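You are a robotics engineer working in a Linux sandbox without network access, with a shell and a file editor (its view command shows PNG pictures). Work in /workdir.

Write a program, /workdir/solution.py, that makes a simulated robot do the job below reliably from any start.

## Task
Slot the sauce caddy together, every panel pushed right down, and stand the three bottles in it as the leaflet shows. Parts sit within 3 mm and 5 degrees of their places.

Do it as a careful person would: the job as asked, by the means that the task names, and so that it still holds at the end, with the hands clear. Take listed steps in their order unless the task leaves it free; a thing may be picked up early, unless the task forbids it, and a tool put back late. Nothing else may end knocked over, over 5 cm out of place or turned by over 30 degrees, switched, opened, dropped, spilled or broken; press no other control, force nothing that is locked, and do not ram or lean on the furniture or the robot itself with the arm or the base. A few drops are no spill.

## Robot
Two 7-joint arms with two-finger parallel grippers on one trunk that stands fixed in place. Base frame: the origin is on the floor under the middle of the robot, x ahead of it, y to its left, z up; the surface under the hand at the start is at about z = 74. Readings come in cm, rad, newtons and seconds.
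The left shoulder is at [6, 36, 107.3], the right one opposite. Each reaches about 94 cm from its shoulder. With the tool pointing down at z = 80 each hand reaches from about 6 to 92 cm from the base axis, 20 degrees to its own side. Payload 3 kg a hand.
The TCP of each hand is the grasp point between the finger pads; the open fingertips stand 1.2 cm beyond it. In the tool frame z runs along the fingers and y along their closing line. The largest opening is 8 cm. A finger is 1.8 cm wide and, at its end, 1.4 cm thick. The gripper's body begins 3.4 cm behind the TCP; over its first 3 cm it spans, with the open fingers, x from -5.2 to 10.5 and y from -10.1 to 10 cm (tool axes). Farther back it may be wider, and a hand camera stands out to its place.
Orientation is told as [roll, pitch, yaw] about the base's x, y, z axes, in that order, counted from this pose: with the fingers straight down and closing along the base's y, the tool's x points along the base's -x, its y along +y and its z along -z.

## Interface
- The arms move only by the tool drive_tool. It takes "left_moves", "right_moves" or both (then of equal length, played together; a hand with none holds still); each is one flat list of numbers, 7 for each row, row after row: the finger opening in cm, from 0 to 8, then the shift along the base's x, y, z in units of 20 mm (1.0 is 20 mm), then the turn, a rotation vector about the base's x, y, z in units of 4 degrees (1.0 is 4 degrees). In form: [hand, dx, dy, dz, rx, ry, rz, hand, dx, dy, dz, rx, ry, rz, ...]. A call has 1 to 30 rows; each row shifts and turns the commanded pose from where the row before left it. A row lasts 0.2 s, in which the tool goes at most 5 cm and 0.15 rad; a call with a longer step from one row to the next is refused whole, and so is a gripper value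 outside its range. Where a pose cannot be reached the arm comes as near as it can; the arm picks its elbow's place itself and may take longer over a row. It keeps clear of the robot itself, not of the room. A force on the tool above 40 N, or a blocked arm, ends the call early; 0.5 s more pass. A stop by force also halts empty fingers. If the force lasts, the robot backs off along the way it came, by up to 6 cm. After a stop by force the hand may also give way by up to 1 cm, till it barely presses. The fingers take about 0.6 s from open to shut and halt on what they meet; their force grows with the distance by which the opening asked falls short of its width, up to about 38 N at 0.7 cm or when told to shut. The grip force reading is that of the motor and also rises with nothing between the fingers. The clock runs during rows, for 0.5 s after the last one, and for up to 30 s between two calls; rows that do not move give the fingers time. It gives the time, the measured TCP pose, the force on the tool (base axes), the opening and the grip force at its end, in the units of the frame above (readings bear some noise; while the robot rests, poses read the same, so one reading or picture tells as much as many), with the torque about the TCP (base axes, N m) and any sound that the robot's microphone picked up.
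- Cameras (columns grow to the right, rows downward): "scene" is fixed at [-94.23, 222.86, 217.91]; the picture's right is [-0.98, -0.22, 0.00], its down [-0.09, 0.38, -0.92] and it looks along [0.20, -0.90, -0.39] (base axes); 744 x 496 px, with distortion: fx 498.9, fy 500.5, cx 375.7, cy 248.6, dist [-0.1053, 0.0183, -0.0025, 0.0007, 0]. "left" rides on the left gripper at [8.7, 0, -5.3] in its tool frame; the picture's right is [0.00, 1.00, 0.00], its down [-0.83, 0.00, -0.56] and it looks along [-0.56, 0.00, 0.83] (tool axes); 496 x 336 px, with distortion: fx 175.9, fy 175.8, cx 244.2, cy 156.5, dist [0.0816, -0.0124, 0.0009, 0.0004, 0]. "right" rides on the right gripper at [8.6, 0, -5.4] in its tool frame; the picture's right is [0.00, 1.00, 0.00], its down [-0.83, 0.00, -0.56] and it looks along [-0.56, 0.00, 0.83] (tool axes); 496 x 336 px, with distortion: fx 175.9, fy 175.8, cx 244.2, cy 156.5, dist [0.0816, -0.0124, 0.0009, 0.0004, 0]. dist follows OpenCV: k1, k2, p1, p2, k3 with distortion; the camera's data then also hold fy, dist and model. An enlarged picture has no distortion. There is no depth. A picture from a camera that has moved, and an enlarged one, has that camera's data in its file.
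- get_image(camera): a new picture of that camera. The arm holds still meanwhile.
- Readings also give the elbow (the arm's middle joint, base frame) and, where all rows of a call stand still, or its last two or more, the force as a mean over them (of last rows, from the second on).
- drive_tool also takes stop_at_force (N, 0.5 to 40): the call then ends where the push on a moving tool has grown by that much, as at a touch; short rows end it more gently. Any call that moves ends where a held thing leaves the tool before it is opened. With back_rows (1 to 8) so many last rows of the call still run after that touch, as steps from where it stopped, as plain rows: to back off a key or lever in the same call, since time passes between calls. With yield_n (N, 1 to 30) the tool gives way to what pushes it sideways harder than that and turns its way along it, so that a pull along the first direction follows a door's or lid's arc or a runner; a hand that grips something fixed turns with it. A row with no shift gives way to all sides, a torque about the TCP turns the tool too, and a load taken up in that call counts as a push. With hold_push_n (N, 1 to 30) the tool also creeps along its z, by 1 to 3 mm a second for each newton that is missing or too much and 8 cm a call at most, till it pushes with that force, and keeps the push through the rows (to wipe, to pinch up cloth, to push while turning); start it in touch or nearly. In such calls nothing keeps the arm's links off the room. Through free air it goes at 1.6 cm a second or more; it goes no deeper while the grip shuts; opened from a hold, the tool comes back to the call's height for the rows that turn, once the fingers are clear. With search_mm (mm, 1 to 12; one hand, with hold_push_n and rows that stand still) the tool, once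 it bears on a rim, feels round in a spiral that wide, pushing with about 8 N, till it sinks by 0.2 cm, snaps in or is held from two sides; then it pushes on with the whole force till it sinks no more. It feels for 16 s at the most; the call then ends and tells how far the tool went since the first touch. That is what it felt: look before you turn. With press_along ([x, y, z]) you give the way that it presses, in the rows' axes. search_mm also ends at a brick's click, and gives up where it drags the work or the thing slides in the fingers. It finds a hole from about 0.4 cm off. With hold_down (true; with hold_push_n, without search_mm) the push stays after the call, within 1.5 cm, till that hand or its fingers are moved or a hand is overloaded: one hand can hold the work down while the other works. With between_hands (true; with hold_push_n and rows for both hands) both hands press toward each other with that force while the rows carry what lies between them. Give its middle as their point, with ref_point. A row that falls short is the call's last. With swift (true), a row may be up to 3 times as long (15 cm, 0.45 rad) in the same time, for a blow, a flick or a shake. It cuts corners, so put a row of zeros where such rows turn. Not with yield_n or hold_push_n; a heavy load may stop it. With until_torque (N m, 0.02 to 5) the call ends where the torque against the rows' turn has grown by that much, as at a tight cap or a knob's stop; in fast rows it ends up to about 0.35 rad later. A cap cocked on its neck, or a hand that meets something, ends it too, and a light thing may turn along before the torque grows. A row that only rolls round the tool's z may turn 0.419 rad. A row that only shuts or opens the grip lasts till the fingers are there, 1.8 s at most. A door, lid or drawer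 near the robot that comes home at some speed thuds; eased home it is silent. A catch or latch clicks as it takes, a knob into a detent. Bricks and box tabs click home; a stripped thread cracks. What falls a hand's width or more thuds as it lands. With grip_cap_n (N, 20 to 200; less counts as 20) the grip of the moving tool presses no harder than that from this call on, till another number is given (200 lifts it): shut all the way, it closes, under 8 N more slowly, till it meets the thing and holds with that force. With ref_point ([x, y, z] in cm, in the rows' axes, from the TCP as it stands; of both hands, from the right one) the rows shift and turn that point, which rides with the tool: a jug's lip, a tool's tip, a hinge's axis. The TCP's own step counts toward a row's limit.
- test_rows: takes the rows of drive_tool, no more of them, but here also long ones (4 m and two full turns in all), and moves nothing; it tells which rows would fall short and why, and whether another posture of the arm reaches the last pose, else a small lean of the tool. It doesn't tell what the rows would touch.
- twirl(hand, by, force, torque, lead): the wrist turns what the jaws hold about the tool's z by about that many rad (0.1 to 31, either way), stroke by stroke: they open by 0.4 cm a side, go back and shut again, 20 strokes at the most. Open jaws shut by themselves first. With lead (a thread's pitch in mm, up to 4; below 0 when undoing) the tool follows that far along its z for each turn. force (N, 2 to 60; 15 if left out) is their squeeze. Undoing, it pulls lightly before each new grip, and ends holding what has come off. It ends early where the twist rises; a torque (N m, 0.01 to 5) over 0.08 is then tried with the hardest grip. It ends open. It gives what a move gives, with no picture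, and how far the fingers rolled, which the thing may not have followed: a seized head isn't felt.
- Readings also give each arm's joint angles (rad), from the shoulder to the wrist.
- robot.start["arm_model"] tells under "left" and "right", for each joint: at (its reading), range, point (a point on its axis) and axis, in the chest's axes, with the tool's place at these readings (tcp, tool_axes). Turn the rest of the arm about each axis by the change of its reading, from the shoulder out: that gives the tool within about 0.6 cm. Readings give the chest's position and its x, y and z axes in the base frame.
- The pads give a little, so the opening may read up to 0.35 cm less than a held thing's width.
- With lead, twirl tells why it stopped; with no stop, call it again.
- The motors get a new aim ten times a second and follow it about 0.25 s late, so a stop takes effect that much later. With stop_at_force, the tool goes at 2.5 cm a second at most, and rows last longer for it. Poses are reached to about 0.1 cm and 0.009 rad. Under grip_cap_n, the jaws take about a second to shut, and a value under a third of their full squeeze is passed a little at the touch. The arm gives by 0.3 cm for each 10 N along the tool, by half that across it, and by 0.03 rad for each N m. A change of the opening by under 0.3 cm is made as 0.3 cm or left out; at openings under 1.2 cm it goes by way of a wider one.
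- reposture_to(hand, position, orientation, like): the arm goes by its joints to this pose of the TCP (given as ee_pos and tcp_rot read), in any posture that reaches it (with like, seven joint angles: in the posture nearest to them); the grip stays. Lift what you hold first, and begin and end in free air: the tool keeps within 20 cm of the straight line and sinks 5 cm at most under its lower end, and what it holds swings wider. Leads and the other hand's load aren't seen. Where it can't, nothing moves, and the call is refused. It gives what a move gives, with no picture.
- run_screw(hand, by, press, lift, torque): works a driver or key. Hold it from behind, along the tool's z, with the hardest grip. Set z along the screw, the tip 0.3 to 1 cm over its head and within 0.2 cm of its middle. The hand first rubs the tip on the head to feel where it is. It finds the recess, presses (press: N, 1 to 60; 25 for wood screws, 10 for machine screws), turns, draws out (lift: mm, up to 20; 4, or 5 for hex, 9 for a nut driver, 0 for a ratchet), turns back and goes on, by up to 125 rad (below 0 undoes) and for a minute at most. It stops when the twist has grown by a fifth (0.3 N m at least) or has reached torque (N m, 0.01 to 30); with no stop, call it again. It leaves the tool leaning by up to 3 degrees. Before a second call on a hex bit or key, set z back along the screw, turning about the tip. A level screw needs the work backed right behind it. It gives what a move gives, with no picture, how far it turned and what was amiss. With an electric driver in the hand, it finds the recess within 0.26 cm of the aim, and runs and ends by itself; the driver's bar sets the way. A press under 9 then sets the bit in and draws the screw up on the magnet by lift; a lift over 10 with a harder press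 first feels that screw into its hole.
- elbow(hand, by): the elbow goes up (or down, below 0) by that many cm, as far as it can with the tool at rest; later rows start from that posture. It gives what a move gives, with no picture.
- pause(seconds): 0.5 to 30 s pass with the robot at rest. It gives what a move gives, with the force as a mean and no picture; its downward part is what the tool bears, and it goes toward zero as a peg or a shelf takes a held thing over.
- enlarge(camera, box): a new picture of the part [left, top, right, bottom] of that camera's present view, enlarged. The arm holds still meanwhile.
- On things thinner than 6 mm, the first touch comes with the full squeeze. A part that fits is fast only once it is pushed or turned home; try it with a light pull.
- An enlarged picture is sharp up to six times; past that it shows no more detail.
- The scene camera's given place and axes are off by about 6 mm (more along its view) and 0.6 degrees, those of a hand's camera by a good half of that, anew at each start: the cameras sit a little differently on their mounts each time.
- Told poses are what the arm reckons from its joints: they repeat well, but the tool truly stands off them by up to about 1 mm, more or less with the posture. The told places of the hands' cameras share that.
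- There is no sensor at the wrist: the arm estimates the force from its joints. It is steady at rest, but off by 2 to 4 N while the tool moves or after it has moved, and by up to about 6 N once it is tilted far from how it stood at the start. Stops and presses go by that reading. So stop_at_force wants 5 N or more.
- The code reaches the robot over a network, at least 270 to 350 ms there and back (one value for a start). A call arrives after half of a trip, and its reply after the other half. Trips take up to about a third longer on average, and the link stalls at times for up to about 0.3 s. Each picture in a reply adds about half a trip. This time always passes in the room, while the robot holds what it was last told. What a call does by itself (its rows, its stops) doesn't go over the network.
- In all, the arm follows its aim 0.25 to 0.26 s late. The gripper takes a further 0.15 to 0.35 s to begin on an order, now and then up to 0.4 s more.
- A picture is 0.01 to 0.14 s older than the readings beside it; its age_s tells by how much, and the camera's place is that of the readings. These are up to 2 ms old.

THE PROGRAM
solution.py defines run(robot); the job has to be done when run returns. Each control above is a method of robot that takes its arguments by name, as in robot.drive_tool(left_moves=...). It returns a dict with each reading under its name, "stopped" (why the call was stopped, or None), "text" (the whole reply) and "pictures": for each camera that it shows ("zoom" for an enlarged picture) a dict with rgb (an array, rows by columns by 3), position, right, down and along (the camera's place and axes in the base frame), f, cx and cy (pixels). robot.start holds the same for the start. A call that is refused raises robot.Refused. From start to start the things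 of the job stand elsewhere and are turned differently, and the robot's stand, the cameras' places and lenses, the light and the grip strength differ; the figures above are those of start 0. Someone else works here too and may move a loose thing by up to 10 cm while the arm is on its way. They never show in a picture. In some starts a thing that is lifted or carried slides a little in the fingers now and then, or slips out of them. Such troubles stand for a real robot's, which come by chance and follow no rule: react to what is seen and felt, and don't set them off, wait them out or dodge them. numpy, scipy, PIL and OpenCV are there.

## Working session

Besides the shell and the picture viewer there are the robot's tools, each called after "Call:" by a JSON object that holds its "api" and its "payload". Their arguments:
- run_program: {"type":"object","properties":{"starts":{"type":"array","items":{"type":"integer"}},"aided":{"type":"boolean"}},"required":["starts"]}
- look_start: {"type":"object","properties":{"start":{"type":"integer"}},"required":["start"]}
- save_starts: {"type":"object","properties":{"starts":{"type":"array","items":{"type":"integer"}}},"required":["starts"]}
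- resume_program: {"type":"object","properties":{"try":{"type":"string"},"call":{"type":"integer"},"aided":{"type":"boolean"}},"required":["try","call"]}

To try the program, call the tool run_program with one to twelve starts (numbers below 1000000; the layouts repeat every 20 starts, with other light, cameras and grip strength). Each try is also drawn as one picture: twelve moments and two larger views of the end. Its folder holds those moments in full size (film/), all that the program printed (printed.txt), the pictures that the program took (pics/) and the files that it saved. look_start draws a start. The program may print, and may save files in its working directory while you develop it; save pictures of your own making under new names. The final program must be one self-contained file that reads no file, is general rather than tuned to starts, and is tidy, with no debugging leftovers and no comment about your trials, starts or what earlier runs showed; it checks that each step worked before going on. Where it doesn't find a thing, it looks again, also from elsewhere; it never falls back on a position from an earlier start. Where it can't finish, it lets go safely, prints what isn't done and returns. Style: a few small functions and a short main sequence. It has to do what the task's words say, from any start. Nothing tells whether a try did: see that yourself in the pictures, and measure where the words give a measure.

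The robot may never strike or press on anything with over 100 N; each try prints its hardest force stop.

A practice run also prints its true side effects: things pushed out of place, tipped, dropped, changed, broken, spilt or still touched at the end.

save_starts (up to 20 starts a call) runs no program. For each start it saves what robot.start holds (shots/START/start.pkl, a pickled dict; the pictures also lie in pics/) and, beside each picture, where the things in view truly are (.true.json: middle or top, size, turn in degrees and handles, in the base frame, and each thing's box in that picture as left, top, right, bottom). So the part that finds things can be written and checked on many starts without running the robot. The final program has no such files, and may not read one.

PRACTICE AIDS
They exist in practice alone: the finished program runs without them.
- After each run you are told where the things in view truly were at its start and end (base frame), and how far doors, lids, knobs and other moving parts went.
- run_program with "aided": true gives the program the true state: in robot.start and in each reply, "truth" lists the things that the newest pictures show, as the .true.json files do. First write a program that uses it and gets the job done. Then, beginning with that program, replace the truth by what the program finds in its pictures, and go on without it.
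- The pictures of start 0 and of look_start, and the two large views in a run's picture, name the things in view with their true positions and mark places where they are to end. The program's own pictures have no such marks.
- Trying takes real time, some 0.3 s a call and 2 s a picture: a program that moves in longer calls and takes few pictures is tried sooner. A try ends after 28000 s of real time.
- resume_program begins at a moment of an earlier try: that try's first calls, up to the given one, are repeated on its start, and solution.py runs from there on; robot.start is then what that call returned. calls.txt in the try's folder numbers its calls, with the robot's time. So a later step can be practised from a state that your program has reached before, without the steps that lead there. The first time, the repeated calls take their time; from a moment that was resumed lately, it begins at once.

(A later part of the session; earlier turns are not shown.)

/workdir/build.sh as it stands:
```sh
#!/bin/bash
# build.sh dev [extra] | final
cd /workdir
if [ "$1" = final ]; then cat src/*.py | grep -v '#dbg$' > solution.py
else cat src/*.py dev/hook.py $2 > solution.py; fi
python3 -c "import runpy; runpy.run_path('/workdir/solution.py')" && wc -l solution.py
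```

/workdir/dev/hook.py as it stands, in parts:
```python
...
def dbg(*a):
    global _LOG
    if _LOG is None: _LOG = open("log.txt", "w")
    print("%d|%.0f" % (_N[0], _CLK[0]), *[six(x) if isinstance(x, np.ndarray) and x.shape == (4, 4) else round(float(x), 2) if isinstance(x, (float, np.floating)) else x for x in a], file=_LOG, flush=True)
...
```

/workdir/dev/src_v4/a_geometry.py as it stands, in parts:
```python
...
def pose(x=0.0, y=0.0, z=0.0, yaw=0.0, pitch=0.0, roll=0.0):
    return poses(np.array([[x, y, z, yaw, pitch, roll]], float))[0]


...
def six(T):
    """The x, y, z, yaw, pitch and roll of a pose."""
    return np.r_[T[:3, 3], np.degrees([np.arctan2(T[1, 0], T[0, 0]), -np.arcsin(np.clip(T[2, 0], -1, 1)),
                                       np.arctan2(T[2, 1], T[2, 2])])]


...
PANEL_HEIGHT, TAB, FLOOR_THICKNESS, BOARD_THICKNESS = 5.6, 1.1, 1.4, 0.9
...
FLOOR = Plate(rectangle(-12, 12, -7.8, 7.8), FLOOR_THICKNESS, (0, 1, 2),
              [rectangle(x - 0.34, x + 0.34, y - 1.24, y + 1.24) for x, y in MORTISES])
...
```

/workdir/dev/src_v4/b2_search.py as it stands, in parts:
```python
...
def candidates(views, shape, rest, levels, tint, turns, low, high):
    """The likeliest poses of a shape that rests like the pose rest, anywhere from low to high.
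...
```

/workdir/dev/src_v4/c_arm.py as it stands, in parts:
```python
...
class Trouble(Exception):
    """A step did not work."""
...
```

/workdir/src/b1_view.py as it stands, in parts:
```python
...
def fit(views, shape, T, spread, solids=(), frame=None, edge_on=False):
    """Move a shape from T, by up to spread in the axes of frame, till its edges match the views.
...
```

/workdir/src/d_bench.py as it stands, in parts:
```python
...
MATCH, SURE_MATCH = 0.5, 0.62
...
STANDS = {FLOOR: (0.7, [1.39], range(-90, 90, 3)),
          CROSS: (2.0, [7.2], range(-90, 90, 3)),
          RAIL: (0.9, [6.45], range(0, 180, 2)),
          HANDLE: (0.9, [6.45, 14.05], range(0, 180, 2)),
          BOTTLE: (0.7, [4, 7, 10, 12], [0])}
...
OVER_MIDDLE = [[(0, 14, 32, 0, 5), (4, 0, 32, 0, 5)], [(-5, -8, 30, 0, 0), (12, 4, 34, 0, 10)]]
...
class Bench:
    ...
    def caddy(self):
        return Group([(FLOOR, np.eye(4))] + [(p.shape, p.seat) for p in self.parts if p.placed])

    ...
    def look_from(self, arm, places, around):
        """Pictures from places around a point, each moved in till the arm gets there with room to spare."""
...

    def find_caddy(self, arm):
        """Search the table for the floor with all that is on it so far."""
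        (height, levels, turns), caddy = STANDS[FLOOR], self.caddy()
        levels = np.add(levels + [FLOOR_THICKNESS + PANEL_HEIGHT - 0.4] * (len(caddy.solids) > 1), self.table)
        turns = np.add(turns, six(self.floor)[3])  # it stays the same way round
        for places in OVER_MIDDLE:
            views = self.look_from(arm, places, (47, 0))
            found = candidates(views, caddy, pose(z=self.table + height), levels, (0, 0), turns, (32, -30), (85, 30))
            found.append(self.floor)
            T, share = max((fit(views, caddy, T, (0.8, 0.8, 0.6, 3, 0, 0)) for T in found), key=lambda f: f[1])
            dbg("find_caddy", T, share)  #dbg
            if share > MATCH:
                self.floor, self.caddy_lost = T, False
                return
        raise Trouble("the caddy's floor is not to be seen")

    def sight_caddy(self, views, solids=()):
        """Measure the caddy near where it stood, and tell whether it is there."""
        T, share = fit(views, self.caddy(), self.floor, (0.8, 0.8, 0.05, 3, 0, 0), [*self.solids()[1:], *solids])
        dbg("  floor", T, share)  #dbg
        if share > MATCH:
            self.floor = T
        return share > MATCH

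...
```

```bash
cd /workdir; python3 - <<'E'
import re
p='src/d_bench.py'; s=open(p).read()
old=s[s.index('    def find_caddy(self, arm):'):s.index('    def sight_caddy')]
new='''    def find_caddy(self, arm):
        """Search the table for the floor with all that is on it so far, most closely near where it was."""
        (height, levels, turns), caddy = STANDS[FLOOR], self.caddy()
        levels = np.add(levels + [FLOOR_THICKNESS + PANEL_HEIGHT - 0.4] * (len(caddy.solids) > 1), self.table)
        turns, last = np.add(turns, six(self.floor)[3]), self.floor[:2, 3]  # it stays the same way round
        areas = [(turns, (32, -30), (85, 30))] + [(turns[15:-15], last - 15, last + 15)] * self.caddy_lost
        for places in OVER_MIDDLE:
            views, found = self.look_from(arm, places, (47, 0)), [self.floor]
            for area in areas:
                found += candidates(views, caddy, pose(z=self.table + height), levels, (0, 0), *area)
            T, share = max((fit(views, caddy, T, (0.8, 0.8, 0.6, 3, 0, 0)) for T in found), key=lambda f: f[1])
            dbg("find_caddy", T, share)  #dbg
            if share > MATCH:
                self.floor, self.caddy_lost = T, False
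                return
        raise Trouble("the caddy's floor is not to be seen")

'''
s=s.replace(old,new); open(p,'w').write(s)
E
./build.sh dev dev/x_resume.py; grep -c . dev/x_resume.py; cat dev/hook.py | cut -c1-220; cat /tmp/th0.txt /tmp/th1.txt | tail -30; ls runs | tail -30
```

```text
1720 solution.py
14


# ======================= development harness (not part of the final program)
import pickle as _pk, time as _tm, traceback as _tb
np.set_printoptions(precision=2, suppress=True, linewidth=220)
_LOG = None; _PICS = []; _TRUE = {}; _CLK = [0]; _N = [0]
def dbg(*a):
    global _LOG
    if _LOG is None: _LOG = open("log.txt", "w")
    print("%d|%.0f" % (_N[0], _CLK[0]), *[six(x) if isinstance(x, np.ndarray) and x.shape == (4, 4) else round(float(x), 2) if isinstance(x, (float, np.floating)) else x for x in a], file=_LOG, flush=True)
def _things(r):
    t = r.get("truth")
    return [] if not t else t["things"] if isinstance(t, dict) else t
def true(part, T):
    """offset of the true centre from the estimate, and the true tilt"""
    if not _PICS: return None
    c = apply(T, [(0, 0, {CROSS: 2.25, RAIL: 2.8, HANDLE: 6.6, BOTTLE: 7.25}[part.shape])])[0]
    L = [t for t in _PICS[-1]["truth"] if t["name"] == part.name]
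    if not L: return None
    t = min(L, key=lambda t: norm(c - t["centre"]))
    return "%s t%s" % (np.array(t["centre"]) - c, t["tilt"])
class _Rec:
    def __init__(s, robot):
        s._r = robot; s.start = robot.start; s.Refused = robot.Refused; s.st = {}
        s._note(robot.start)
    def _note(s, r):
        s.st.update({k: v for k, v in r.items() if k not in ("pictures", "text", "arm_model", "truth")})
        _CLK[0] = s.st.get("clock", 0)
    def __getattr__(s, name):
        f = getattr(s._r, name)
        def call(**kw):
            r = _slip(s, name, f, kw) if _DROP else None
            r = r or f(**kw); _N[0] += 1
            if name == "test_rows":
                if "every row is in reach" not in r: dbg("  test_rows:", r["text"][:230].replace("\n", " "))
                return r
            s._note(r)
            if name == "get_image":
                p = dict(r["pictures"][kw["camera"]]); p.update(hand=kw["camera"], st=dict(s.st), truth=_things(r), tag="c%d" % _N[0], state=state() if _B and all(a.mounts for a in _B[0].arms.values()) else None)
                _PICS.append(p); dbg("  pic", len(_PICS) - 1, kw["camera"])
            else:
                for h in ("left", "right"):
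                    if h + "_moves" in kw or kw.get("hand") == h:
                        extra = {k: v for k, v in kw.items() if not k.endswith("_moves")}
                        dbg("  ", name[:5], h[0], len(kw.get(h + "_moves", [])) // 7, extra or "", np.array(r[h + "_ee_pos"]), np.degrees(r[h + "_tcp_rot"])[::-1], "F", r[h + "_wrist_force"], "w", r[h + "_grip_width"], r
            return r
        return call
_DROP = {}; _B = []
def _slip(rec, name, f, kw):
    """practice only: let the held thing go after it was carried a chosen distance"""
    if name != "drive_tool" or not _B: return
    for h, arm in _B[0].arms.items():
        if h + "_moves" in kw and arm.part and _B[0].parts.index(arm.part) == _DROP["part"] and "stop_at_force" not in kw:
            rows = np.array(kw[h + "_moves"]).reshape(-1, 7)
            if rows[0, 0] > 0: return
            gone = np.cumsum(norm(rows[:, 1:4], axis=1) * 2)
            if gone[-1] < _DROP["at"]: _DROP["at"] -= gone[-1]; return
            k = int(np.argmax(gone >= _DROP["at"])); rows = rows[:k + 2].copy(); rows[max(0, k - 1):, 0] = arm.part.width + 0.5
            f(**{h + "_moves": rows.ravel().tolist()}); r = f(**{h + "_moves": [0.0] * 21})
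            r["stopped"] = "induced slip"; _DROP.clear(); dbg("INDUCED", np.array(r[h + "_ee_pos"])); return r
_init = Bench.__init__
def _init2(s, robot): _init(s, robot); _B.append(s)
Bench.__init__ = _init2
def state():
    b = _B[0]
    return dict(floor=b.floor, table=b.table, leaflet=[T for _, T in b.leaflet], racks=[(list(RACKS.values()).index(r), T) for r, T in b.racks], parts=[dict(name=p.name, stood=p.stood, done=p.done, lost_at=p.lost_at, pos
                arms={h: dict(camera_error=a.camera_error, wood=a.wood, mount=a.mount, aim=a.aim, opening=a.opening, held=a.held, span=a.span, part=a.part and b.parts.index(a.part) + 1) for h, a in b.arms.items()})
def _seed(robot): return np.random.default_rng(int(robot.start["pictures"]["left"]["rgb"].astype(np.int64).sum()))
_run = run
_SETUP = []
def run(robot):
    t = _tm.time(); c = _tm.process_time()
    try:
        for f in _SETUP: f(robot)
        _run(_Rec(robot))
    except Exception:
        dbg(_tb.format_exc()); print(_tb.format_exc()[-600:])
    finally:
        _pk.dump(_PICS, open("log.pkl", "wb"))
        dbg("real %.0f s cpu %.0f s" % (_tm.time() - t, _tm.process_time() - c))
021_start11 c242 side #0 0.3/1 (old 0.3/1) #0 0.4/1 (old 0.3/1) #0 0.3/0 (old 0.8/1) #0 0.5/2 (old 0.5/3)
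021_start13 c204 side #0 1.0/0 (old 1.0/0) #0 1.0/1 (old 0.1/0) #1 0.1/0 (old 0.5/2) #0 0.0/0 (old 0.3/1)
021_start14 c140 divi #1 0.2/0 (old 0.6/3) #0 0.2/0 (old 0.1/0) #0 0.2/0 (old 0.2/0)
021_start2 c156 end  #0 0.2/1 (old 0.2/1) #3 0.1/0 (old 1.6/1) #1 0.2/0 (old 1.2/1) #1 0.2/1 (old 1.2/0) #1 0.1/2 (old 1.3/0)
021_start1 c243 side #0 0.1/1 (old 0.1/1) #0 0.1/1 (old 0.5/2) #0 0.1/0 (old 0.6/0)
021_start1 c398 mayo #0 0.1/0 (old 0.2/0) #0 0.2/0 (old 0.5/0) #0 0.2/1 (old 0.5/1)
021_start11 c219 hand #0 0.5/2 (old 0.5/2) #0 0.5/1 (old 0.2/0) #0 0.5/1 (old 0.2/1)
021_start12 c152 end  #5 0.2/0 (old 0.2/5) #0 0.2/1 (old 0.2/5) #0 0.2/1 (old 0.2/5)
021_start12 c427 must #0 0.1/0 (old 0.1/0) #0 0.3/0 (old 0.2/0) #4 0.2/1 (old 0.2/1) #0 0.2/1 (old 0.3/1)
021_start13 c181 hand #0 0.7/1 (old 0.7/1) #1 0.1/0 (old 0.0/0) #0 0.2/0 (old 0.2/0)
021_start14 c340 ketc #0 0.6/2 (old 0.5/2) #0 0.6/2 (old 0.5/2) #0 0.5/2 (old 0.4/2)
021_start14 c401 ketc #0 3.7/41 (old 3.8/41) #13 0.6/1 (old 0.4/2) #1 0.3/1 (old 0.4/2) #0 0.3/1 (old 0.3/1) #1 0.2/1 (old 0.1/0)
021_start14 c529 must #0 0.2/0 (old 0.2/0) #0 0.2/0 (old 0.2/0) #0 0.1/1 (old 0.5/2)
021_start17 c270 ketc #0 0.2/0 (old 0.2/0) #0 0.1/1 (old 0.2/1) #0 0.2/1 (old 0.8/1)
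021_start19 c184 hand #0 0.2/1 (old 0.2/1) #0 0.2/2 (old 0.7/1) #0 0.2/1 (old 0.5/1) #0 0.1/0 (old 0.2/1)
022_start43
022_start44
022_start45
022_start46
022_start47
022_start48
022_start49
023_start40
023_start41
023_start42
023_start43
023_start44
023_start45
023_start47
023_start49
024_start42
025_start40
026_start49
027_start50
027_start51
027_start52
027_start53
027_start54
027_start55
028_start56
028_start57
028_start58
028_start59
028_start60
028_start61
```

```bash
cd /workdir; cat dev/mkresume.py | cut -c1-250; grep -n "^18[0-9]|" runs/023_start42/log.txt | cut -c1-170 | head -20; cat dev/seg.sh
```

```text
# mkresume.py NPARTS RUN:PIC ... -> dev/x_resume.py : restores what was known at that picture
import sys,pickle,base64
S={}
for a in sys.argv[2:]:
    run,i=a.split(':'); i=int(i); L=pickle.load(open('/workdir/runs/'+run+'/log.pkl','rb')); S[L[i]['st']['clock']]=L[i]['state']
    print(run,'call',[l for l in open('/workdir/runs/'+run+'/calls.txt') if 'get_image' in l][i].strip(),L[i]['st']['clock'])
blob=base64.b64encode(pickle.dumps(S)).decode()
open('/workdir/dev/x_resume.py','w').write('''
import base64
_S1 = _pk.loads(base64.b64decode("%s"))
def _run(robot):
    b = Bench(robot); st = _S1[min(_S1, key=lambda c: abs(c - robot.start['clock']))]; b.floor = st["floor"]; b.table = st["table"]; b.leaflet = [(LEAFLET, T) for T in st["leaflet"]]
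    b.racks = [(list(RACKS.values())[i], T) for i, T in st["racks"]]
    for p, q in zip(b.parts, st["parts"]): p.pose, p.placed, p.done, p.stood, p.lost_at = q["pose"], q["placed"], q["done"], q["stood"], q["lost_at"]
    for h, a in b.arms.items():
        s = st["arms"][h]; a.camera_error = s["camera_error"]; a.wood = s["wood"]; a.mounts = [six(s["mount"])] * 9
        a.opening, a.held, a.span, a.part = s["opening"], s["held"], s["span"], s["part"] and b.parts[s["part"] - 1]
    goal = sum(p.done for p in b.parts) + %d
    global next_part
    _np = next_part
    def next_part(b): return _np(b) if sum(p.done for p in b.parts) < goal else None
    assemble(b)
'''%(blob,int(sys.argv[1])))
216:180|355   pic 46 left
217:182|358    drive l 7  [57.34 15.43 97.88] [30.02 14.67  0.29] F [-0.1, 1.5, -0.1] w 1.19 0.1  
218:183|358   pic 47 left
219:183|358   floor [56.23  8.95 74.58 -1.99 -0.    0.  ] 0.68
220:183|358   review end panel 5 0.77 0.3
221:183|358   review ketchup bottle 2 0.71 0.17
222:183|358   review mustard bottle 2 0.7 0.19
223:183|358   review mayonnaise bottle 4 0.76 0.11
224:183|358 search end panel [49.92 31.05 75.58  2.17  0.65 57.99] 0.7 False [0.77 0.76 0.7  0.6  0.44] [ 0.19 -0.04  0.13] t58
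225:183|358 drag left [ 49.99  29.44  78.09 -45.    -0.     0.  ] [-2.17 -1.25  0.  ]
226:184|394    drive l 17  [49.97 29.48 81.17] [-44.98  -0.17   0.  ] F [0.7, -0.1, -0.6] w 0.0 22.3  
227:185|396    drive l 14 {'stop_at_force': 6} [49.96 29.44 79.18] [-44.98  -0.17   0.  ] F [0.9, 1.0, 0.4] w 0.0 21.5 STOP stopped in row 7 (left hand): the force on the
228:186|398    drive l 4 {'hold_push_n': 8, 'press_along': [0, 0, -1]} [49.28 28.95 79.24] [-44.81  -0.69   0.29] F [6.4, 4.7, 5.9] w 0.0 21.6  
229:187|399    drive l 4 {'hold_push_n': 8, 'press_along': [0, 0, -1]} [48.24 28.27 79.23] [-44.69  -0.8    0.29] F [6.3, 5.5, 9.2] w 0.0 21.9  
230:188|401    drive l 3  [47.82 28.2  81.75] [-45.21  -0.17   0.11] F [-0.5, 1.7, -1.0] w 0.0 21.6  
231:189|402    drive l 1  [47.83 28.17 82.26] [-45.21  -0.17   0.11] F [-0.3, 1.1, -0.7] w 0.0 22.1  
#!/bin/bash
# seg.sh RUN FROM TO : compact log between call numbers
awk -F'|' -v a=$2 -v b=$3 '$1+0>=a && $1+0<=b' /workdir/runs/$1/log.txt | grep -v "  pic \|  review" | sed "s/  */ /g; s/\[ /[/g; s/ \]/]/g; s/{'stop_at_force': \([0-9]*\)}/f\1/; s/STOP stopped in row \([0-9]*\) ([a-z ]*): the force on the tool changed.*/TOUCH\1/; s/STOP stopped in row \([0-9]*\) ([a-z ]*): the held thing left[^[]*/LEFT\1 /; s/drive //" | cut -c1-${4:-190}
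```

```bash
cd /workdir; python3 dev/mkresume.py 1 028_start56:80 023_start42:47 && ./build.sh dev dev/x_resume.py
```

```text
028_start56 call 342 665.9 s get_image 665.6
023_start42 call 184 358.8 s get_image 358.3
1720 solution.py
```

Call:
{"api": "resume_program", "payload": {"try": "028_start56", "call": 342, "aided": true}}

```text
start 56: the program ran to its end; ended at 906 s after 123 calls; force stops 0; side effects: none; picture: runs/029_start56/film.png
truly, at the start (base frame, cm): caddy floor middle [49.9, -14.1, 74.7], turned -99.0 degrees; end panel middle [36.9, 20.4, 78.2], turned -88.0 degrees; divider panel middle [37.1, 11.2, 78.2], turned -88.0 degrees; divider panel middle [37.2, 6.6, 78.2], turned -88.0 degrees; end panel middle [37.0, 15.8, 78.2], turned -88.0 degrees; side rail middle [36.4, -41.6, 77.7], turned -90.0 degrees; side rail middle [42.4, -41.6, 77.7], turned -90.0 degrees; handle panel middle [50.4, -41.6, 81.5], turned -90.0 degrees; ketchup bottle middle [58.4, 4.3, 82.1], turned 178.0 degrees; mustard bottle middle [69.3, 25.9, 76.4], turned 92.0 degrees; mayonnaise bottle middle [54.5, 13.9, 82.1], turned -88.0 degrees; sauce caddy leaflet middle [75.2, -13.5, 87.3], turned -91.0 degrees; caddy divider board middle [43.5, 13.6, 75.4], turned -88.0 degrees; caddy rail board middle [46.4, -41.6, 75.2], turned -90.0 degrees
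truly, at the end (base frame, cm): caddy floor middle [43.6, -13.0, 74.7], turned -99.0 degrees; end panel middle [42.1, -23.1, 77.6], turned -99.0 degrees; divider panel middle [44.2, -9.7, 77.6], turned -99.0 degrees; divider panel middle [43.1, -16.4, 77.6], turned -99.0 degrees; end panel middle [45.3, -3.0, 77.6], turned -99.0 degrees; side rail middle [49.8, -14.0, 78.2], turned -99.0 degrees; side rail middle [37.5, -12.1, 78.2], turned -99.0 degrees; handle panel middle [43.7, -13.0, 82.0], turned -99.0 degrees; ketchup bottle middle [58.5, 4.3, 82.1], turned 178.0 degrees; mustard bottle middle [69.3, 25.9, 76.4], turned 92.0 degrees; mayonnaise bottle middle [54.5, 13.8, 82.1], turned -88.0 degrees; caddy divider board middle [43.5, 13.4, 75.4], turned -88.0 degrees; caddy rail board middle [46.7, -41.6, 75.2], turned -89.0 degrees; sauce caddy leaflet middle [75.2, -13.5, 87.3], turned -91.0 degrees
Setback: the side rail is no longer where it was.
Setback: the side rail is no longer where it was.
Setback: the side rail is no longer where it was.
Setback: the side rail is no longer where it was.
Setback: the side rail is no longer where it was.
```

Call:
{"api": "resume_program", "payload": {"try": "023_start42", "call": 184, "aided": true}}

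```text
start 42: the program ran to its end; ended at 1002 s after 254 calls; force stops 0; side effects: sc end1 is still touched; picture: runs/030_start42/film.png
truly, at the start (base frame, cm): caddy floor middle [59.9, 9.0, 74.7], turned -2.0 degrees; end panel middle [46.6, 41.0, 78.2], turned -89.0 degrees; divider panel middle [46.8, 31.8, 78.2], turned -89.0 degrees; divider panel middle [47.0, 27.2, 78.2], turned -89.0 degrees; end panel middle [46.7, 36.4, 78.2], turned -89.0 degrees; side rail middle [47.5, -26.3, 77.7], turned -94.0 degrees; side rail middle [53.4, -26.7, 77.7], turned -94.0 degrees; handle panel middle [61.4, -27.3, 81.5], turned -94.0 degrees; ketchup bottle middle [63.9, 24.1, 82.1], turned -99.0 degrees; mustard bottle middle [52.5, 56.3, 76.4], turned -176.0 degrees; mayonnaise bottle middle [64.3, 34.6, 82.1], turned -89.0 degrees; caddy divider board middle [53.3, 34.3, 75.4], turned -89.0 degrees; caddy rail board middle [57.4, -27.0, 75.2], turned -94.0 degrees; sauce caddy leaflet middle [84.0, 8.5, 87.3], turned -88.0 degrees
truly, at the end (base frame, cm): caddy floor middle [56.4, 8.9, 74.7], turned -2.0 degrees; end panel middle [46.6, 41.2, 78.2], turned -89.0 degrees; divider panel middle [59.8, 8.8, 77.6], turned 178.0 degrees; divider panel middle [53.0, 9.0, 77.6], turned 178.0 degrees; end panel middle [50.6, 30.0, 77.7], turned -99.0 degrees; side rail middle [47.5, -26.3, 77.7], turned -94.0 degrees; side rail middle [53.4, -26.7, 77.7], turned -94.0 degrees; handle panel middle [61.4, -27.3, 81.5], turned -94.0 degrees; ketchup bottle middle [63.9, 24.1, 82.1], turned -100.0 degrees; mustard bottle middle [52.5, 56.3, 76.4], turned -176.0 degrees; mayonnaise bottle middle [64.2, 34.6, 82.1], turned -89.0 degrees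; caddy divider board middle [53.2, 34.4, 75.4], turned -89.0 degrees; sauce caddy leaflet middle [84.0, 8.5, 87.3], turned -88.0 degrees; dehumidifier fan middle [68.0, -74.0, 91.0], turned to -0.0 degrees (shut 0.0, open 360.0); caddy rail board middle [57.4, -27.0, 75.2], turned -94.0 degrees
truly, parts that move: dehumidifier fan turns from 0 (shut) to 360 (open) degrees: -0 at the start, -0 to -0 on the way, -0 at the end
Setback: the fingers did not close on the end panel.
Setback: the fingers did not close on the end panel.
Setback: the fingers did not close on the end panel.
Setback: the fingers did not close on the end panel.
Setback: the fingers did not close on the end panel.
Setback: the fingers did not close on the end panel.
Setback: the fingers did not close on the end panel.
Setback: the fingers did not close on the end panel.
solution.py", line 1243, in take
    raise Trouble(f"the fingers did not close on the {part.name}")
<run_path>.Trouble: the fingers did not close on the end panel

The above exception was the direct cause of the following exception:

Traceback (most recent call last):
  File "solution.py", line 1700, in run
    _run(_Rec(robot))
    ~~~~^^^^^^^^^^^^^
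  File "solution.py", line 1720, in _run
    assemble(b)
    ~~~~~~~~^^^
  File "solution.py", line 1598, in assemble
    raise Trouble(f"eight tries at the {part.name} failed") from trouble
<run_path>.Trouble: eight tries at the end panel failed
```

```bash
cd /workdir; dev/seg.sh 029_start56 0 60 170 | head -70; echo; dev/seg.sh 030_start42 0 70 170 | head -70
```

```text
0|666 ===== side rail
2|669 r 7 [36.83 -22.54 95.95] [-15.41 -10.03 0.23] F [2.8, -0.3, 0.7] w 1.21 0.1 
5|671 r 4 [39.11 -27.53 95.93] [0. -10.2 -0.11] F [0.3, 1.8, -0.2] w 1.21 0.1 
8|674 r 4 [40.1 -33.25 95.94] [15.01 -10.2 0.11] F [1.2, 1.6, 0.8] w 1.21 0.1 
11|677 r 9 [45.61 -47.65 97.99] [44.98 14.9 -0.11] F [1.1, -2.5, 0.5] w 1.21 0.0 
14|681 r 9 [45.58 -35.61 99.99] [0. 20.11 -0.23] F [3.6, -1.2, 2.8] w 1.21 0.0 
17|684 r 7 [45.58 -23.62 98.01] [-30.08 15.01 0.11] F [2.4, 0.0, 0.2] w 1.21 0.1 
18|684 floor [43.62 -13.06 74.6 -98.74 -0. 0.] 0.77
18|684 search side rail [44.09 -40.09 74.95 93.11 0.11 69.69] 0.8 False [0.8 0.76 0.72 0.55 0.52] [-0.01 0.05 0.08] t72
19|684 plan side rail right 16.83 grip [5.5 0.24 2.71 0. -0. 70.] pick [47.01 -45.44 75.68 -86.89 -0.11 0.31] place [54.39 -1.98 99.47 -13.09 9.13 34.3] 11 11
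20|719 r 12 [46.93 -45.5 92.7] [-86.92 0.11 0.4] F [1.0, 1.1, -0.7] w 6.75 0.1 
21|719 pick view [43.98 -40.06 75.15 -86.95 0.24 -75.09] 0.88 true [0.01 0.02 0.13] t72
22|721 r 5 [47.35 -45.39 79.84] [-86.97 0.23 -5.1] F [3.8, 1.6, 1.6] w 6.75 0.1 
23|721 pick view [43.98 -40.04 75.03 -86.94 -0.24 -73.13] 0.86 true [0.05 -0.01 0.15] t72
24|724 r 4 f8 [47.01 -45.37 76.67] [-86.92 -0.29 -3.21] F [1.7, -0.2, -0.2] w 6.75 0.0 
25|726 r 6 f6 [46.98 -45.39 76.32] [-87.03 -0.17 -2.69] F [1.4, 0.0, 1.8] w 6.75 0.1 TOUCH5
26|728 r 4 [46.95 -45.37 76.33] [-87.09 -0.29 -3.09] F [2.7, -1.3, 1.2] w 5.5 41.3 
27|729 r 2 [46.94 -45.37 79.31] [-86.97 -0.29 -3.09] F [1.6, -3.8, -0.2] w 5.5 41.7 
28|729 held [-5.53 -2.68 -1.38 -0.84 0.04 -70.04] 0.4 true [0.13 -0.15 -0.7] t90 0
28|729 seat inf
29|733 r 4 [46.96 -45.42 93.08] [-86.97 -0.29 -3.09] F [0.4, -0.6, -1.5] w 5.5 41.7 
30|733 held [-5.35 -2.78 -1.61 -0.46 -0.61 -70.03] 0.36 true [0.13 -0.05 -0.49] t90 1
32|740 r 18 [54.31 -2.11 100.01] [-13.01 9.11 33.92] F [0.4, -1.3, -0.8] w 5.48 41.3 
33|740 meeting 10.32 [54.33 -2.19 99.93 -12.86 9.01 34.43] [41.67 2.19 102.94 -4.89 -3.47 -35.3] [-8.3 0. 4.7 0. -15. 0.]
34|740 held [-5.36 -2.76 -1.61 -0.56 -0.61 -70.01] 0.45 true [0.04 0.58 -0.45] t55 0
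35|746 l 15 [42.41 8.12 111.12] [-5.1 -3.21 -35.7] F [0.0, 1.0, -1.2] w 2.6 0.0 
36|746 pick view [48.81 -2.22 98.04 -11.55 4.76 -34.11] 0.42 true [-0.11 0.52 -0.55] t55
36|746 TROUBLE the side rail is no longer where it was
36|746 ===== side rail
37|748 l 1 [42.43 8.16 111.13] [-5.1 -3.21 -35.7] F [0.0, 1.0, -1.1] w 2.6 0.1 
38|750 r 4 [54.32 -2.22 99.99] [-13.12 9.11 33.86] F [1.3, -0.6, -1.8] w 5.48 40.7 
39|753 l 15 [43.99 50.04 107.88] [0. -0.11 -0.17] F [0.0, 1.1, -0.3] w 2.6 0.1 
39|753 seat inf
40|754 r 1 [54.32 -2.19 99.99] [-13.01 9.11 33.8] F [1.5, -1.1, 0.8] w 5.48 41.6 
41|754 held [-5.35 -2.77 -1.6 -0.3 -0.61 -70.03] 0.44 true [0.03 0.49 -0.44] t55 0
43|758 r 3 [54.32 -2.19 99.99] [-13.12 9.11 33.92] F [1.9, -1.5, 0.6] w 5.48 41.4 
44|758 meeting 10.32 [54.33 -2.2 99.92 -12.99 9.09 34.41] [41.67 2.2 102.95 -4.89 -3.47 -35.3] [-8.3 0. 4.7 0. -15. 0.]
45|758 held [-5.33 -2.78 -1.64 -0.19 -0.61 -70.07] 0.45 true [0.02 0.48 -0.39] t55 0
46|764 l 15 [42.4 8. 111.04] [-4.81 -3.44 -35.81] F [0.1, 0.4, -0.5] w 2.6 0.1 
47|764 pick view [48.8 -2.65 97.61 -12.16 5.4 -34.7] 0.54 true [-0.15 0.94 -0.1] t55
48|767 l 3 [42.02 3.9 105.61] [-3.78 -7.05 -34.84] F [-0.3, 1.6, -1.2] w 2.6 0.0 
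49|767 pick view [48.44 -3.53 96.15 -11.42 4.73 -33.67] 0.48 true [0.26 1.85 1.33] t55
49|767 TROUBLE the side rail is no longer where it was
49|767 ===== side rail
50|768 l 1 [42.02 3.91 105.65] [-3.78 -7.05 -34.84] F [-0.3, 1.6, -1.3] w 2.6 0.0 
51|770 r 4 [54.33 -2.19 99.97] [-13.12 9.11 33.92] F [4.3, 0.3, 1.5] w 5.48 41.4 
52|774 l 16 [43.9 50.03 107.91] [-0.11 -0.11 0.11] F [0.2, -0.5, -0.4] w 2.6 0.1 
52|774 seat inf
53|775 r 1 [54.32 -2.17 99.95] [-13.01 9.11 33.92] F [3.5, 1.0, -0.2] w 5.48 41.4 
54|775 held [-5.35 -2.76 -1.6 -0.35 -0.61 -70.04] 0.45 true [0.01 0.57 -0.41] t55 0
56|779 r 3 [54.32 -2.17 99.96] [-13.01 9.11 33.92] F [3.3, 1.0, -0.2] w 5.48 40.5 
57|779 meeting 10.32 [54.33 -2.2 99.92 -12.95 9.07 34.43] [41.67 2.2 102.95 -4.88 -3.47 -35.31] [-8.3 0. 4.7 0. -15. 0.]
58|779 held [-5.35 -2.76 -1.61 -0.38 -0.61 -70.04] 0.48 true [0.01 0.57 -0.4] t55 0
59|785 l 15 [42.42 8.01 110.98] [-4.87 -3.21 -35.41] F [1.0, 0.4, -2.0] w 2.6 0.1 
60|785 pick view [48.3 -2.28 97.72 -14.96 10.46 -34.95] 0.47 true [0.09 0.74 -0.18] t55
60|785 TROUBLE the side rail is no longer where it was
60|785 ===== side rail

0|359 ===== end panel
2|362 l 7 [43.3 15.43 95.92] [15.13 -9.91 -0.4] F [1.1, 0.4, -1.5] w 1.19 0.1 
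5|365 l 6 [41.28 27.35 95.93] [0. -9.8 -0.17] F [-0.9, 0.1, -0.3] w 1.19 0.0 
8|368 l 6 [43.33 39.38 95.9] [-15.13 -9.8 -0.11] F [-0.3, 0.6, -0.4] w 1.19 0.1 
11|371 l 9 [57.33 39.36 97.91] [-44.81 15.13 -0.29] F [0.1, 1.3, -1.4] w 1.19 0.0 
14|375 l 9 [57.35 27.35 100.03] [0. 19.94 -0.11] F [0.2, 0.3, 0.6] w 1.19 0.1 
17|378 l 7 [57.26 15.37 97.96] [30.02 15.18 -0.29] F [0.1, 1.8, -1.1] w 1.19 0.1 
18|378 floor [56.22 8.95 74.6 -1.95 -0. 0.] 0.66
18|378 search end panel [49.93 31.03 75.6 2.17 0.53 57.88] 0.69 False [0.74 0.73 0.69 0.59 0.44] [0.19 -0.03 0.1] t58
19|378 plan end panel left 24.31 grip [-5.5 0.24 2.71 180. -0. -70.] pick [55.52 28.82 76.79 2.17 0.53 -12.12] place [52.67 1.23 100.05 10.47 7.31 -34.56] 1 1
20|413 l 9 [55.41 31.02 93.71] [2.01 0.63 -12.38] F [-0.1, 0.5, -1.1] w 6.83 0.1 
21|413 pick view [49.96 31.04 75.52 -177.51 -0.61 -58.21] 0.65 true [0.15 -0.03 0.2] t58
22|416 l 5 [55.54 29.82 80.85] [2.52 0.8 -11.86] F [1.0, 1.0, 0.4] w 6.83 0.0 
23|416 pick view [49.95 31.04 75.59 -177.58 -0.67 -58.01] 0.68 true [0.16 -0.04 0.11] t58
24|419 l 5 f8 [55.6 29.08 77.8] [2.52 0.8 -11.86] F [-0.2, 0.2, -0.6] w 6.83 0.0 
25|421 l 5 f6 [55.56 28.96 77.08] [2.58 0.8 -11.69] F [0.5, 0.8, 0.6] w 6.8 0.0 TOUCH5
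26|424 l 4 [55.83 29.19 77.95] [2.41 0.69 -11.29] F [0.4, 3.8, 21.5] w 2.21 26.6 
27|428 l 4 [55.88 29.17 78.06] [2.29 0.97 -11.4] F [1.0, 0.9, 0.9] w 3.43 0.1 
28|429 l 3 [55.57 29.74 80.95] [2.23 0.86 -11.86] F [0.6, 1.1, -1.2] w 3.43 0.1 
28|429 TROUBLE the fingers did not close on the end panel
28|429 ===== end panel
29|432 l 9 [55.55 29.77 93.6] [2.35 0.8 -11.86] F [1.8, 0.6, 0.0] w 3.43 0.0 
30|433 r 1 [44.03 -50. 107.98] [0. 0.11 0.23] F [0.8, 0.3, 1.9] w 7.99 0.1 
32|436 l 8 [40.04 17.2 95.85] [15.01 -10.14 -0.52] F [1.4, 0.6, -0.5] w 3.43 0.1 
35|439 l 6 [39.25 28.03 95.88] [0.11 -9.91 -0.4] F [1.6, 2.3, -1.0] w 3.43 0.1 
38|442 l 6 [40. 41.05 95.83] [-15.18 -9.91 -0.29] F [0.3, 0.2, 0.2] w 3.43 0.0 
41|446 l 9 [54.03 41.12 97.92] [-45.21 15.01 -0.8] F [-0.6, 1.3, -0.6] w 3.43 0.1 
42|447 l 1 [54.02 41.1 97.95] [-44.69 14.78 0.52] F [-0.4, 0.9, -0.3] w 3.43 0.1 
45|451 l 9 [54.03 29.14 99.91] [0.17 20.11 0.34] F [-0.8, 1.9, -0.5] w 3.43 0.1 
48|454 l 7 [54.03 17.09 97.87] [30.31 14.9 0.52] F [0.8, 1.1, 1.1] w 3.43 0.0 
49|454 floor [56.22 8.95 74.6 -1.96 -0. 0.] 0.7
49|454 search end panel [49.98 31.05 75.54 0.9 -0.36 57.25] 0.7 False [0.72 0.72 0.7 0.44 0.41] [0.2 -0.06 0.15] t58
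50|454 plan end panel left 30.43 grip [-5.5 0.24 2.71 180. -0. -70.] pick [55.51 28.72 76.84 0.9 -0.36 -12.75] place [52.67 1.23 100.05 10.47 7.31 -34.56] 1 1
51|488 l 10 [55.5 30.95 93.65] [1.2 -0.52 -12.49] F [0.6, 1.9, -0.4] w 6.73 0.0 
52|488 pick view [49.99 31.03 75.45 -178.54 0.39 -57.9] 0.67 true [0.16 -0.03 0.25] t58
53|491 l 5 [55.49 29.59 80.82] [1.72 -0.4 -11.8] F [0.4, 1.2, -0.6] w 6.73 0.1 
54|491 pick view [49.99 31.06 75.51 -178.68 0.09 -57.67] 0.69 true [0.17 -0.05 0.19] t58
55|494 l 5 f8 [55.55 28.93 77.72] [1.6 0.06 -11.92] F [1.2, 0.4, 1.1] w 6.73 0.1 
56|496 l 5 f6 [55.52 28.86 77.08] [1.66 0.11 -11.69] F [0.3, 1.1, 1.6] w 6.73 0.1 TOUCH5
57|499 l 4 [55.68 28.91 77.51] [1.43 0. -11.57] F [2.0, 5.0, 10.4] w 3.09 27.3 
58|501 l 4 [55.68 28.86 77.49] [1.43 0. -11.57] F [0.6, 0.9, -1.0] w 4.25 0.1 
59|503 l 3 [55.44 29.54 80.93] [1.32 -0.11 -12.09] F [0.6, 0.5, -0.4] w 4.25 0.1 
59|503 TROUBLE the fingers did not close on the end panel
59|503 ===== end panel
60|506 l 9 [55.48 29.63 93.57] [1.43 -0.11 -11.97] F [0.5, 0.7, 0.1] w 4.25 0.1 
61|507 r 1 [44.03 -50.01 107.98] [0. 0.11 0.23] F [1.4, 0.0, 1.7] w 7.99 0.0 
63|510 l 8 [39.99 17.14 95.82] [14.9 -10.2 -0.29] F [-0.7, 1.0, -0.9] w 4.25 0.0 
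66|513 l 6 [39.22 28.04 95.86] [-0.4 -10.03 -0.29] F [0.2, 0.9, 0.2] w 4.25 0.1 
69|516 l 6 [39.98 41.04 95.83] [-15.18 -10.31 -0.11] F [0.9, 0.0, -0.4] w 4.25 0.1 
 File "solution.py", line 1591, in assemble
 place(bench, part)
 ~~~~~^^^^^^^^^^^^^
 File "solution.py", line 1537, in place
 arm, seat = ready(bench, part)
 ~~~~~^^^^^^^^^^^^^
 File "solution.py", line 1517, in ready
 fetch(bench, part)
 ~~~~~^^^^^^^^^^^^^
 File "solution.py", line 1506, in fetch
 return pick(bench, way[0], part, way[1])
 File "solution.py", line 1258, in pick
 take(bench, arm, part, grip, bench.solids(part))
 ~~~~^^^^^^^^^^^^^^^^^^^^^^^^^^^^^^^^^^^^^^^^^^^^
 File "solution.py", line 1243, in take
 raise Trouble(f"the fingers did not close on the {part.name}")
<run_path>.Trouble: the fingers did not close on the end panel

The above exception was the direct cause of the following exception:

Traceback (most recent call last):
```

View /workdir/runs/030_start42/film.png

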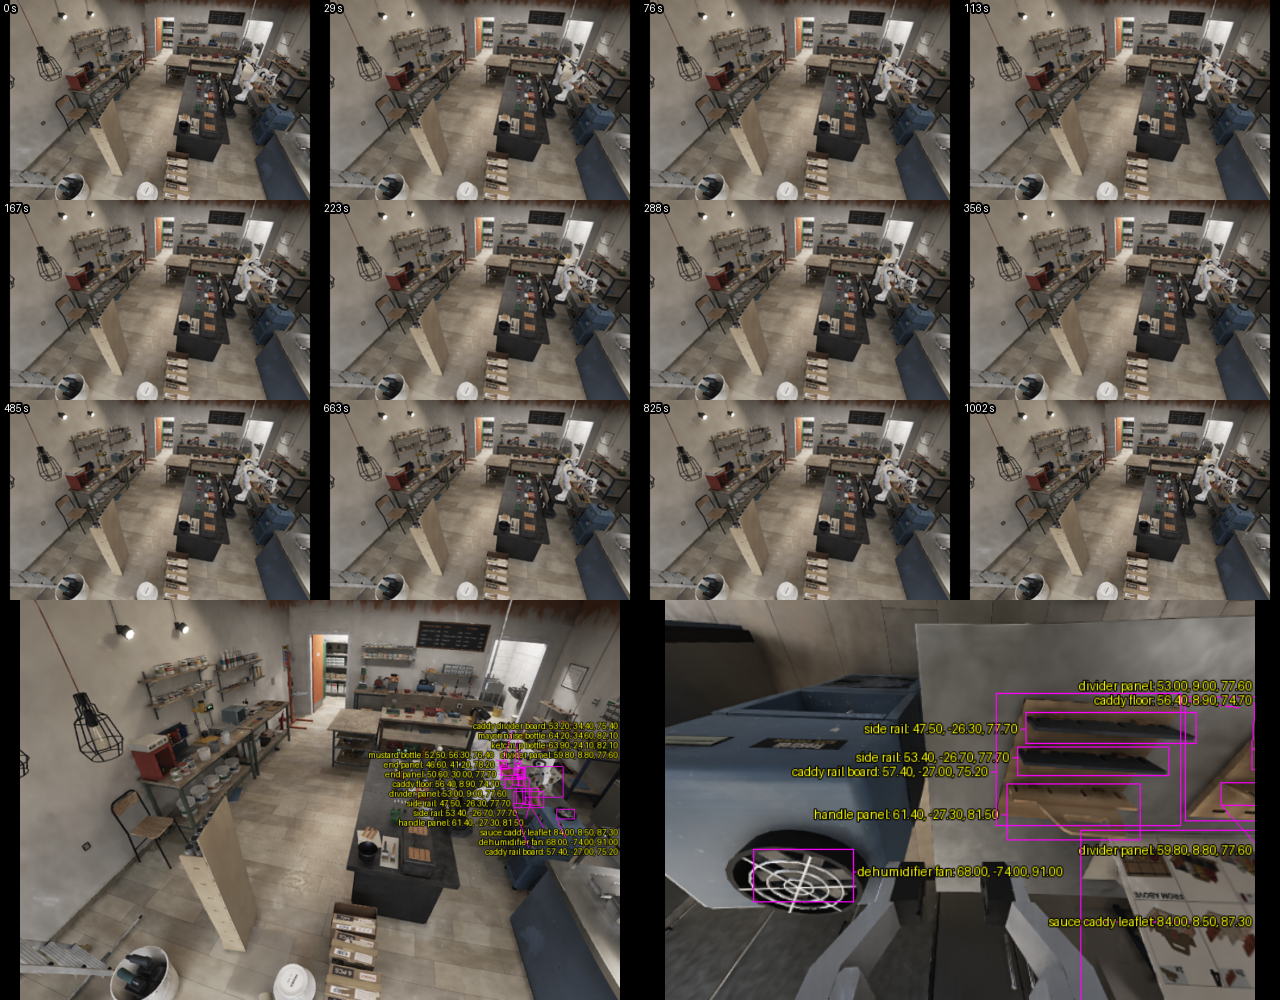

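```bash
cd /workdir; grep "search\|plan \|TROUBLE\|w [2-6]\.[0-9]* [1-9][0-9]\." runs/030_start42/log.txt | sed 's/  */ /g' | cut -c1-200
```

```text
18|378 search end panel [49.93 31.03 75.6 2.17 0.53 57.88] 0.69 False [0.74 0.73 0.69 0.59 0.44] [ 0.19 -0.03 0.1 ] t58
19|378 plan end panel left 24.31 grip [ -5.5 0.24 2.71 180. -0. -70. ] pick [ 55.52 28.82 76.79 2.17 0.53 -12.12] place [ 52.67 1.23 100.05 10.47 7.31 -34.56] 1 1
26|424 drive l 4 [55.83 29.19 77.95] [ 2.41 0.69 -11.29] F [0.4, 3.8, 21.5] w 2.21 26.6 
28|429 TROUBLE the fingers did not close on the end panel
49|454 search end panel [49.98 31.05 75.54 0.9 -0.36 57.25] 0.7 False [0.72 0.72 0.7 0.44 0.41] [ 0.2 -0.06 0.15] t58
50|454 plan end panel left 30.43 grip [ -5.5 0.24 2.71 180. -0. -70. ] pick [ 55.51 28.72 76.84 0.9 -0.36 -12.75] place [ 52.67 1.23 100.05 10.47 7.31 -34.56] 1 1
57|499 drive l 4 [55.68 28.91 77.51] [ 1.43 0. -11.57] F [2.0, 5.0, 10.4] w 3.09 27.3 
59|503 TROUBLE the fingers did not close on the end panel
80|529 search end panel [49.9 31.01 75.66 3.78 1.4 58.91] 0.71 False [0.73 0.73 0.71 0.46 0.4 ] [0.15 0.01 0.08] t59
82|563 plan end panel right 25.66 grip [ 3.1 0.17 2.19 -161.12 -6.72 -71.12] pick [ 46.96 28.85 76.72 7.75 -18.21 -11.68] place [ 51.17 -2.18 100.8 165.12 -11.33 -36.48] 5 3
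91|585 TROUBLE the fingers did not close on the end panel
116|628 search end panel [50.04 31.03 75.55 0.97 -0.2 57.41] 0.71 False [0.73 0.71 0.63 0.59 0.41] [ 0.13 -0.04 0.13] t58
117|628 plan end panel left 36.13 grip [ -5.5 0.24 2.71 180. -0. -70. ] pick [ 55.57 28.71 76.83 0.97 -0.2 -12.59] place [ 52.67 1.23 100.05 10.47 7.31 -34.56] 1 1
124|674 drive l 4 [55.81 29.1 78.01] [ 1.38 0.11 -12.03] F [0.4, 5.3, 21.7] w 2.14 26.1 
126|679 TROUBLE the fingers did not close on the end panel
148|710 search end panel [ 50.28 28.56 75.52 -178.75 0.24 56.95] 0.71 False [0.73 0.72 0.71 0.49 0.47] [ 0.17 -0.04 0.15] t58
149|710 plan end panel left 26.5 grip [ 5.5 0.24 2.71 180. -0. -70. ] pick [ 55.72 31.08 76.82 -178.75 0.24 -13.05] place [ 43.96 1.11 100.14 -10.47 -7.31 -34.56] 10 6
157|760 drive l 4 [56.18 30.6 77.99] [-178.42 -0.23 -10.83] F [1.6, -4.6, 19.0] w 2.11 28.2 
159|765 TROUBLE the fingers did not close on the end panel
180|794 search end panel [50.34 30.96 75.54 1.27 -0.05 57.55] 0.71 False [0.72 0.71 0.71 0.71 0.47] [ 0.21 -0.06 0.16] t58
181|794 plan end panel left 42.54 grip [ -5.5 0.24 2.71 180. -0. -70. ] pick [ 55.9 28.66 76.79 1.27 -0.05 -12.45] place [ 52.67 1.23 100.05 10.47 7.31 -34.56] 1 1
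188|838 drive l 4 [55.94 28.51 77.06] [ 1.38 0.11 -12.49] F [0.3, 0.8, 3.1] w 3.5 27.5 
190|842 TROUBLE the fingers did not close on the end panel
212|870 search end panel [50.51 30.94 75.53 1.22 -0.26 57.32] 0.71 False [0.72 0.72 0.71 0.51 0.47] [ 0.15 -0.05 0.16] t58
213|870 plan end panel left 49.47 grip [ -5.5 0.24 2.71 180. -0. -70. ] pick [ 56.06 28.65 76.81 1.22 -0.26 -12.68] place [ 52.67 1.23 100.05 10.47 7.31 -34.56] 1 1
220|915 drive l 4 [56.06 28.73 77.03] [ 1.38 0. -12.2 ] F [0.1, 0.9, 5.1] w 3.47 28.3 
222|919 TROUBLE the fingers did not close on the end panel
244|952 search end panel [50.55 30.93 75.53 1.26 -0.26 57.29] 0.7 False [0.72 0.71 0.7 0.46 0.42] [ 0.21 -0.04 0.15] t58
245|952 plan end panel left 55.47 grip [ -5.5 0.24 2.71 180. -0. -70. ] pick [ 56.1 28.64 76.82 1.26 -0.26 -12.71] place [ 52.67 1.23 100.05 10.47 7.31 -34.56] 1 1
252|998 drive l 4 [56.29 28.89 77.53] [ 1.38 0.11 -11.97] F [0.4, 5.1, 10.7] w 3.09 28.2 
254|1002 TROUBLE the fingers did not close on the end panel
```

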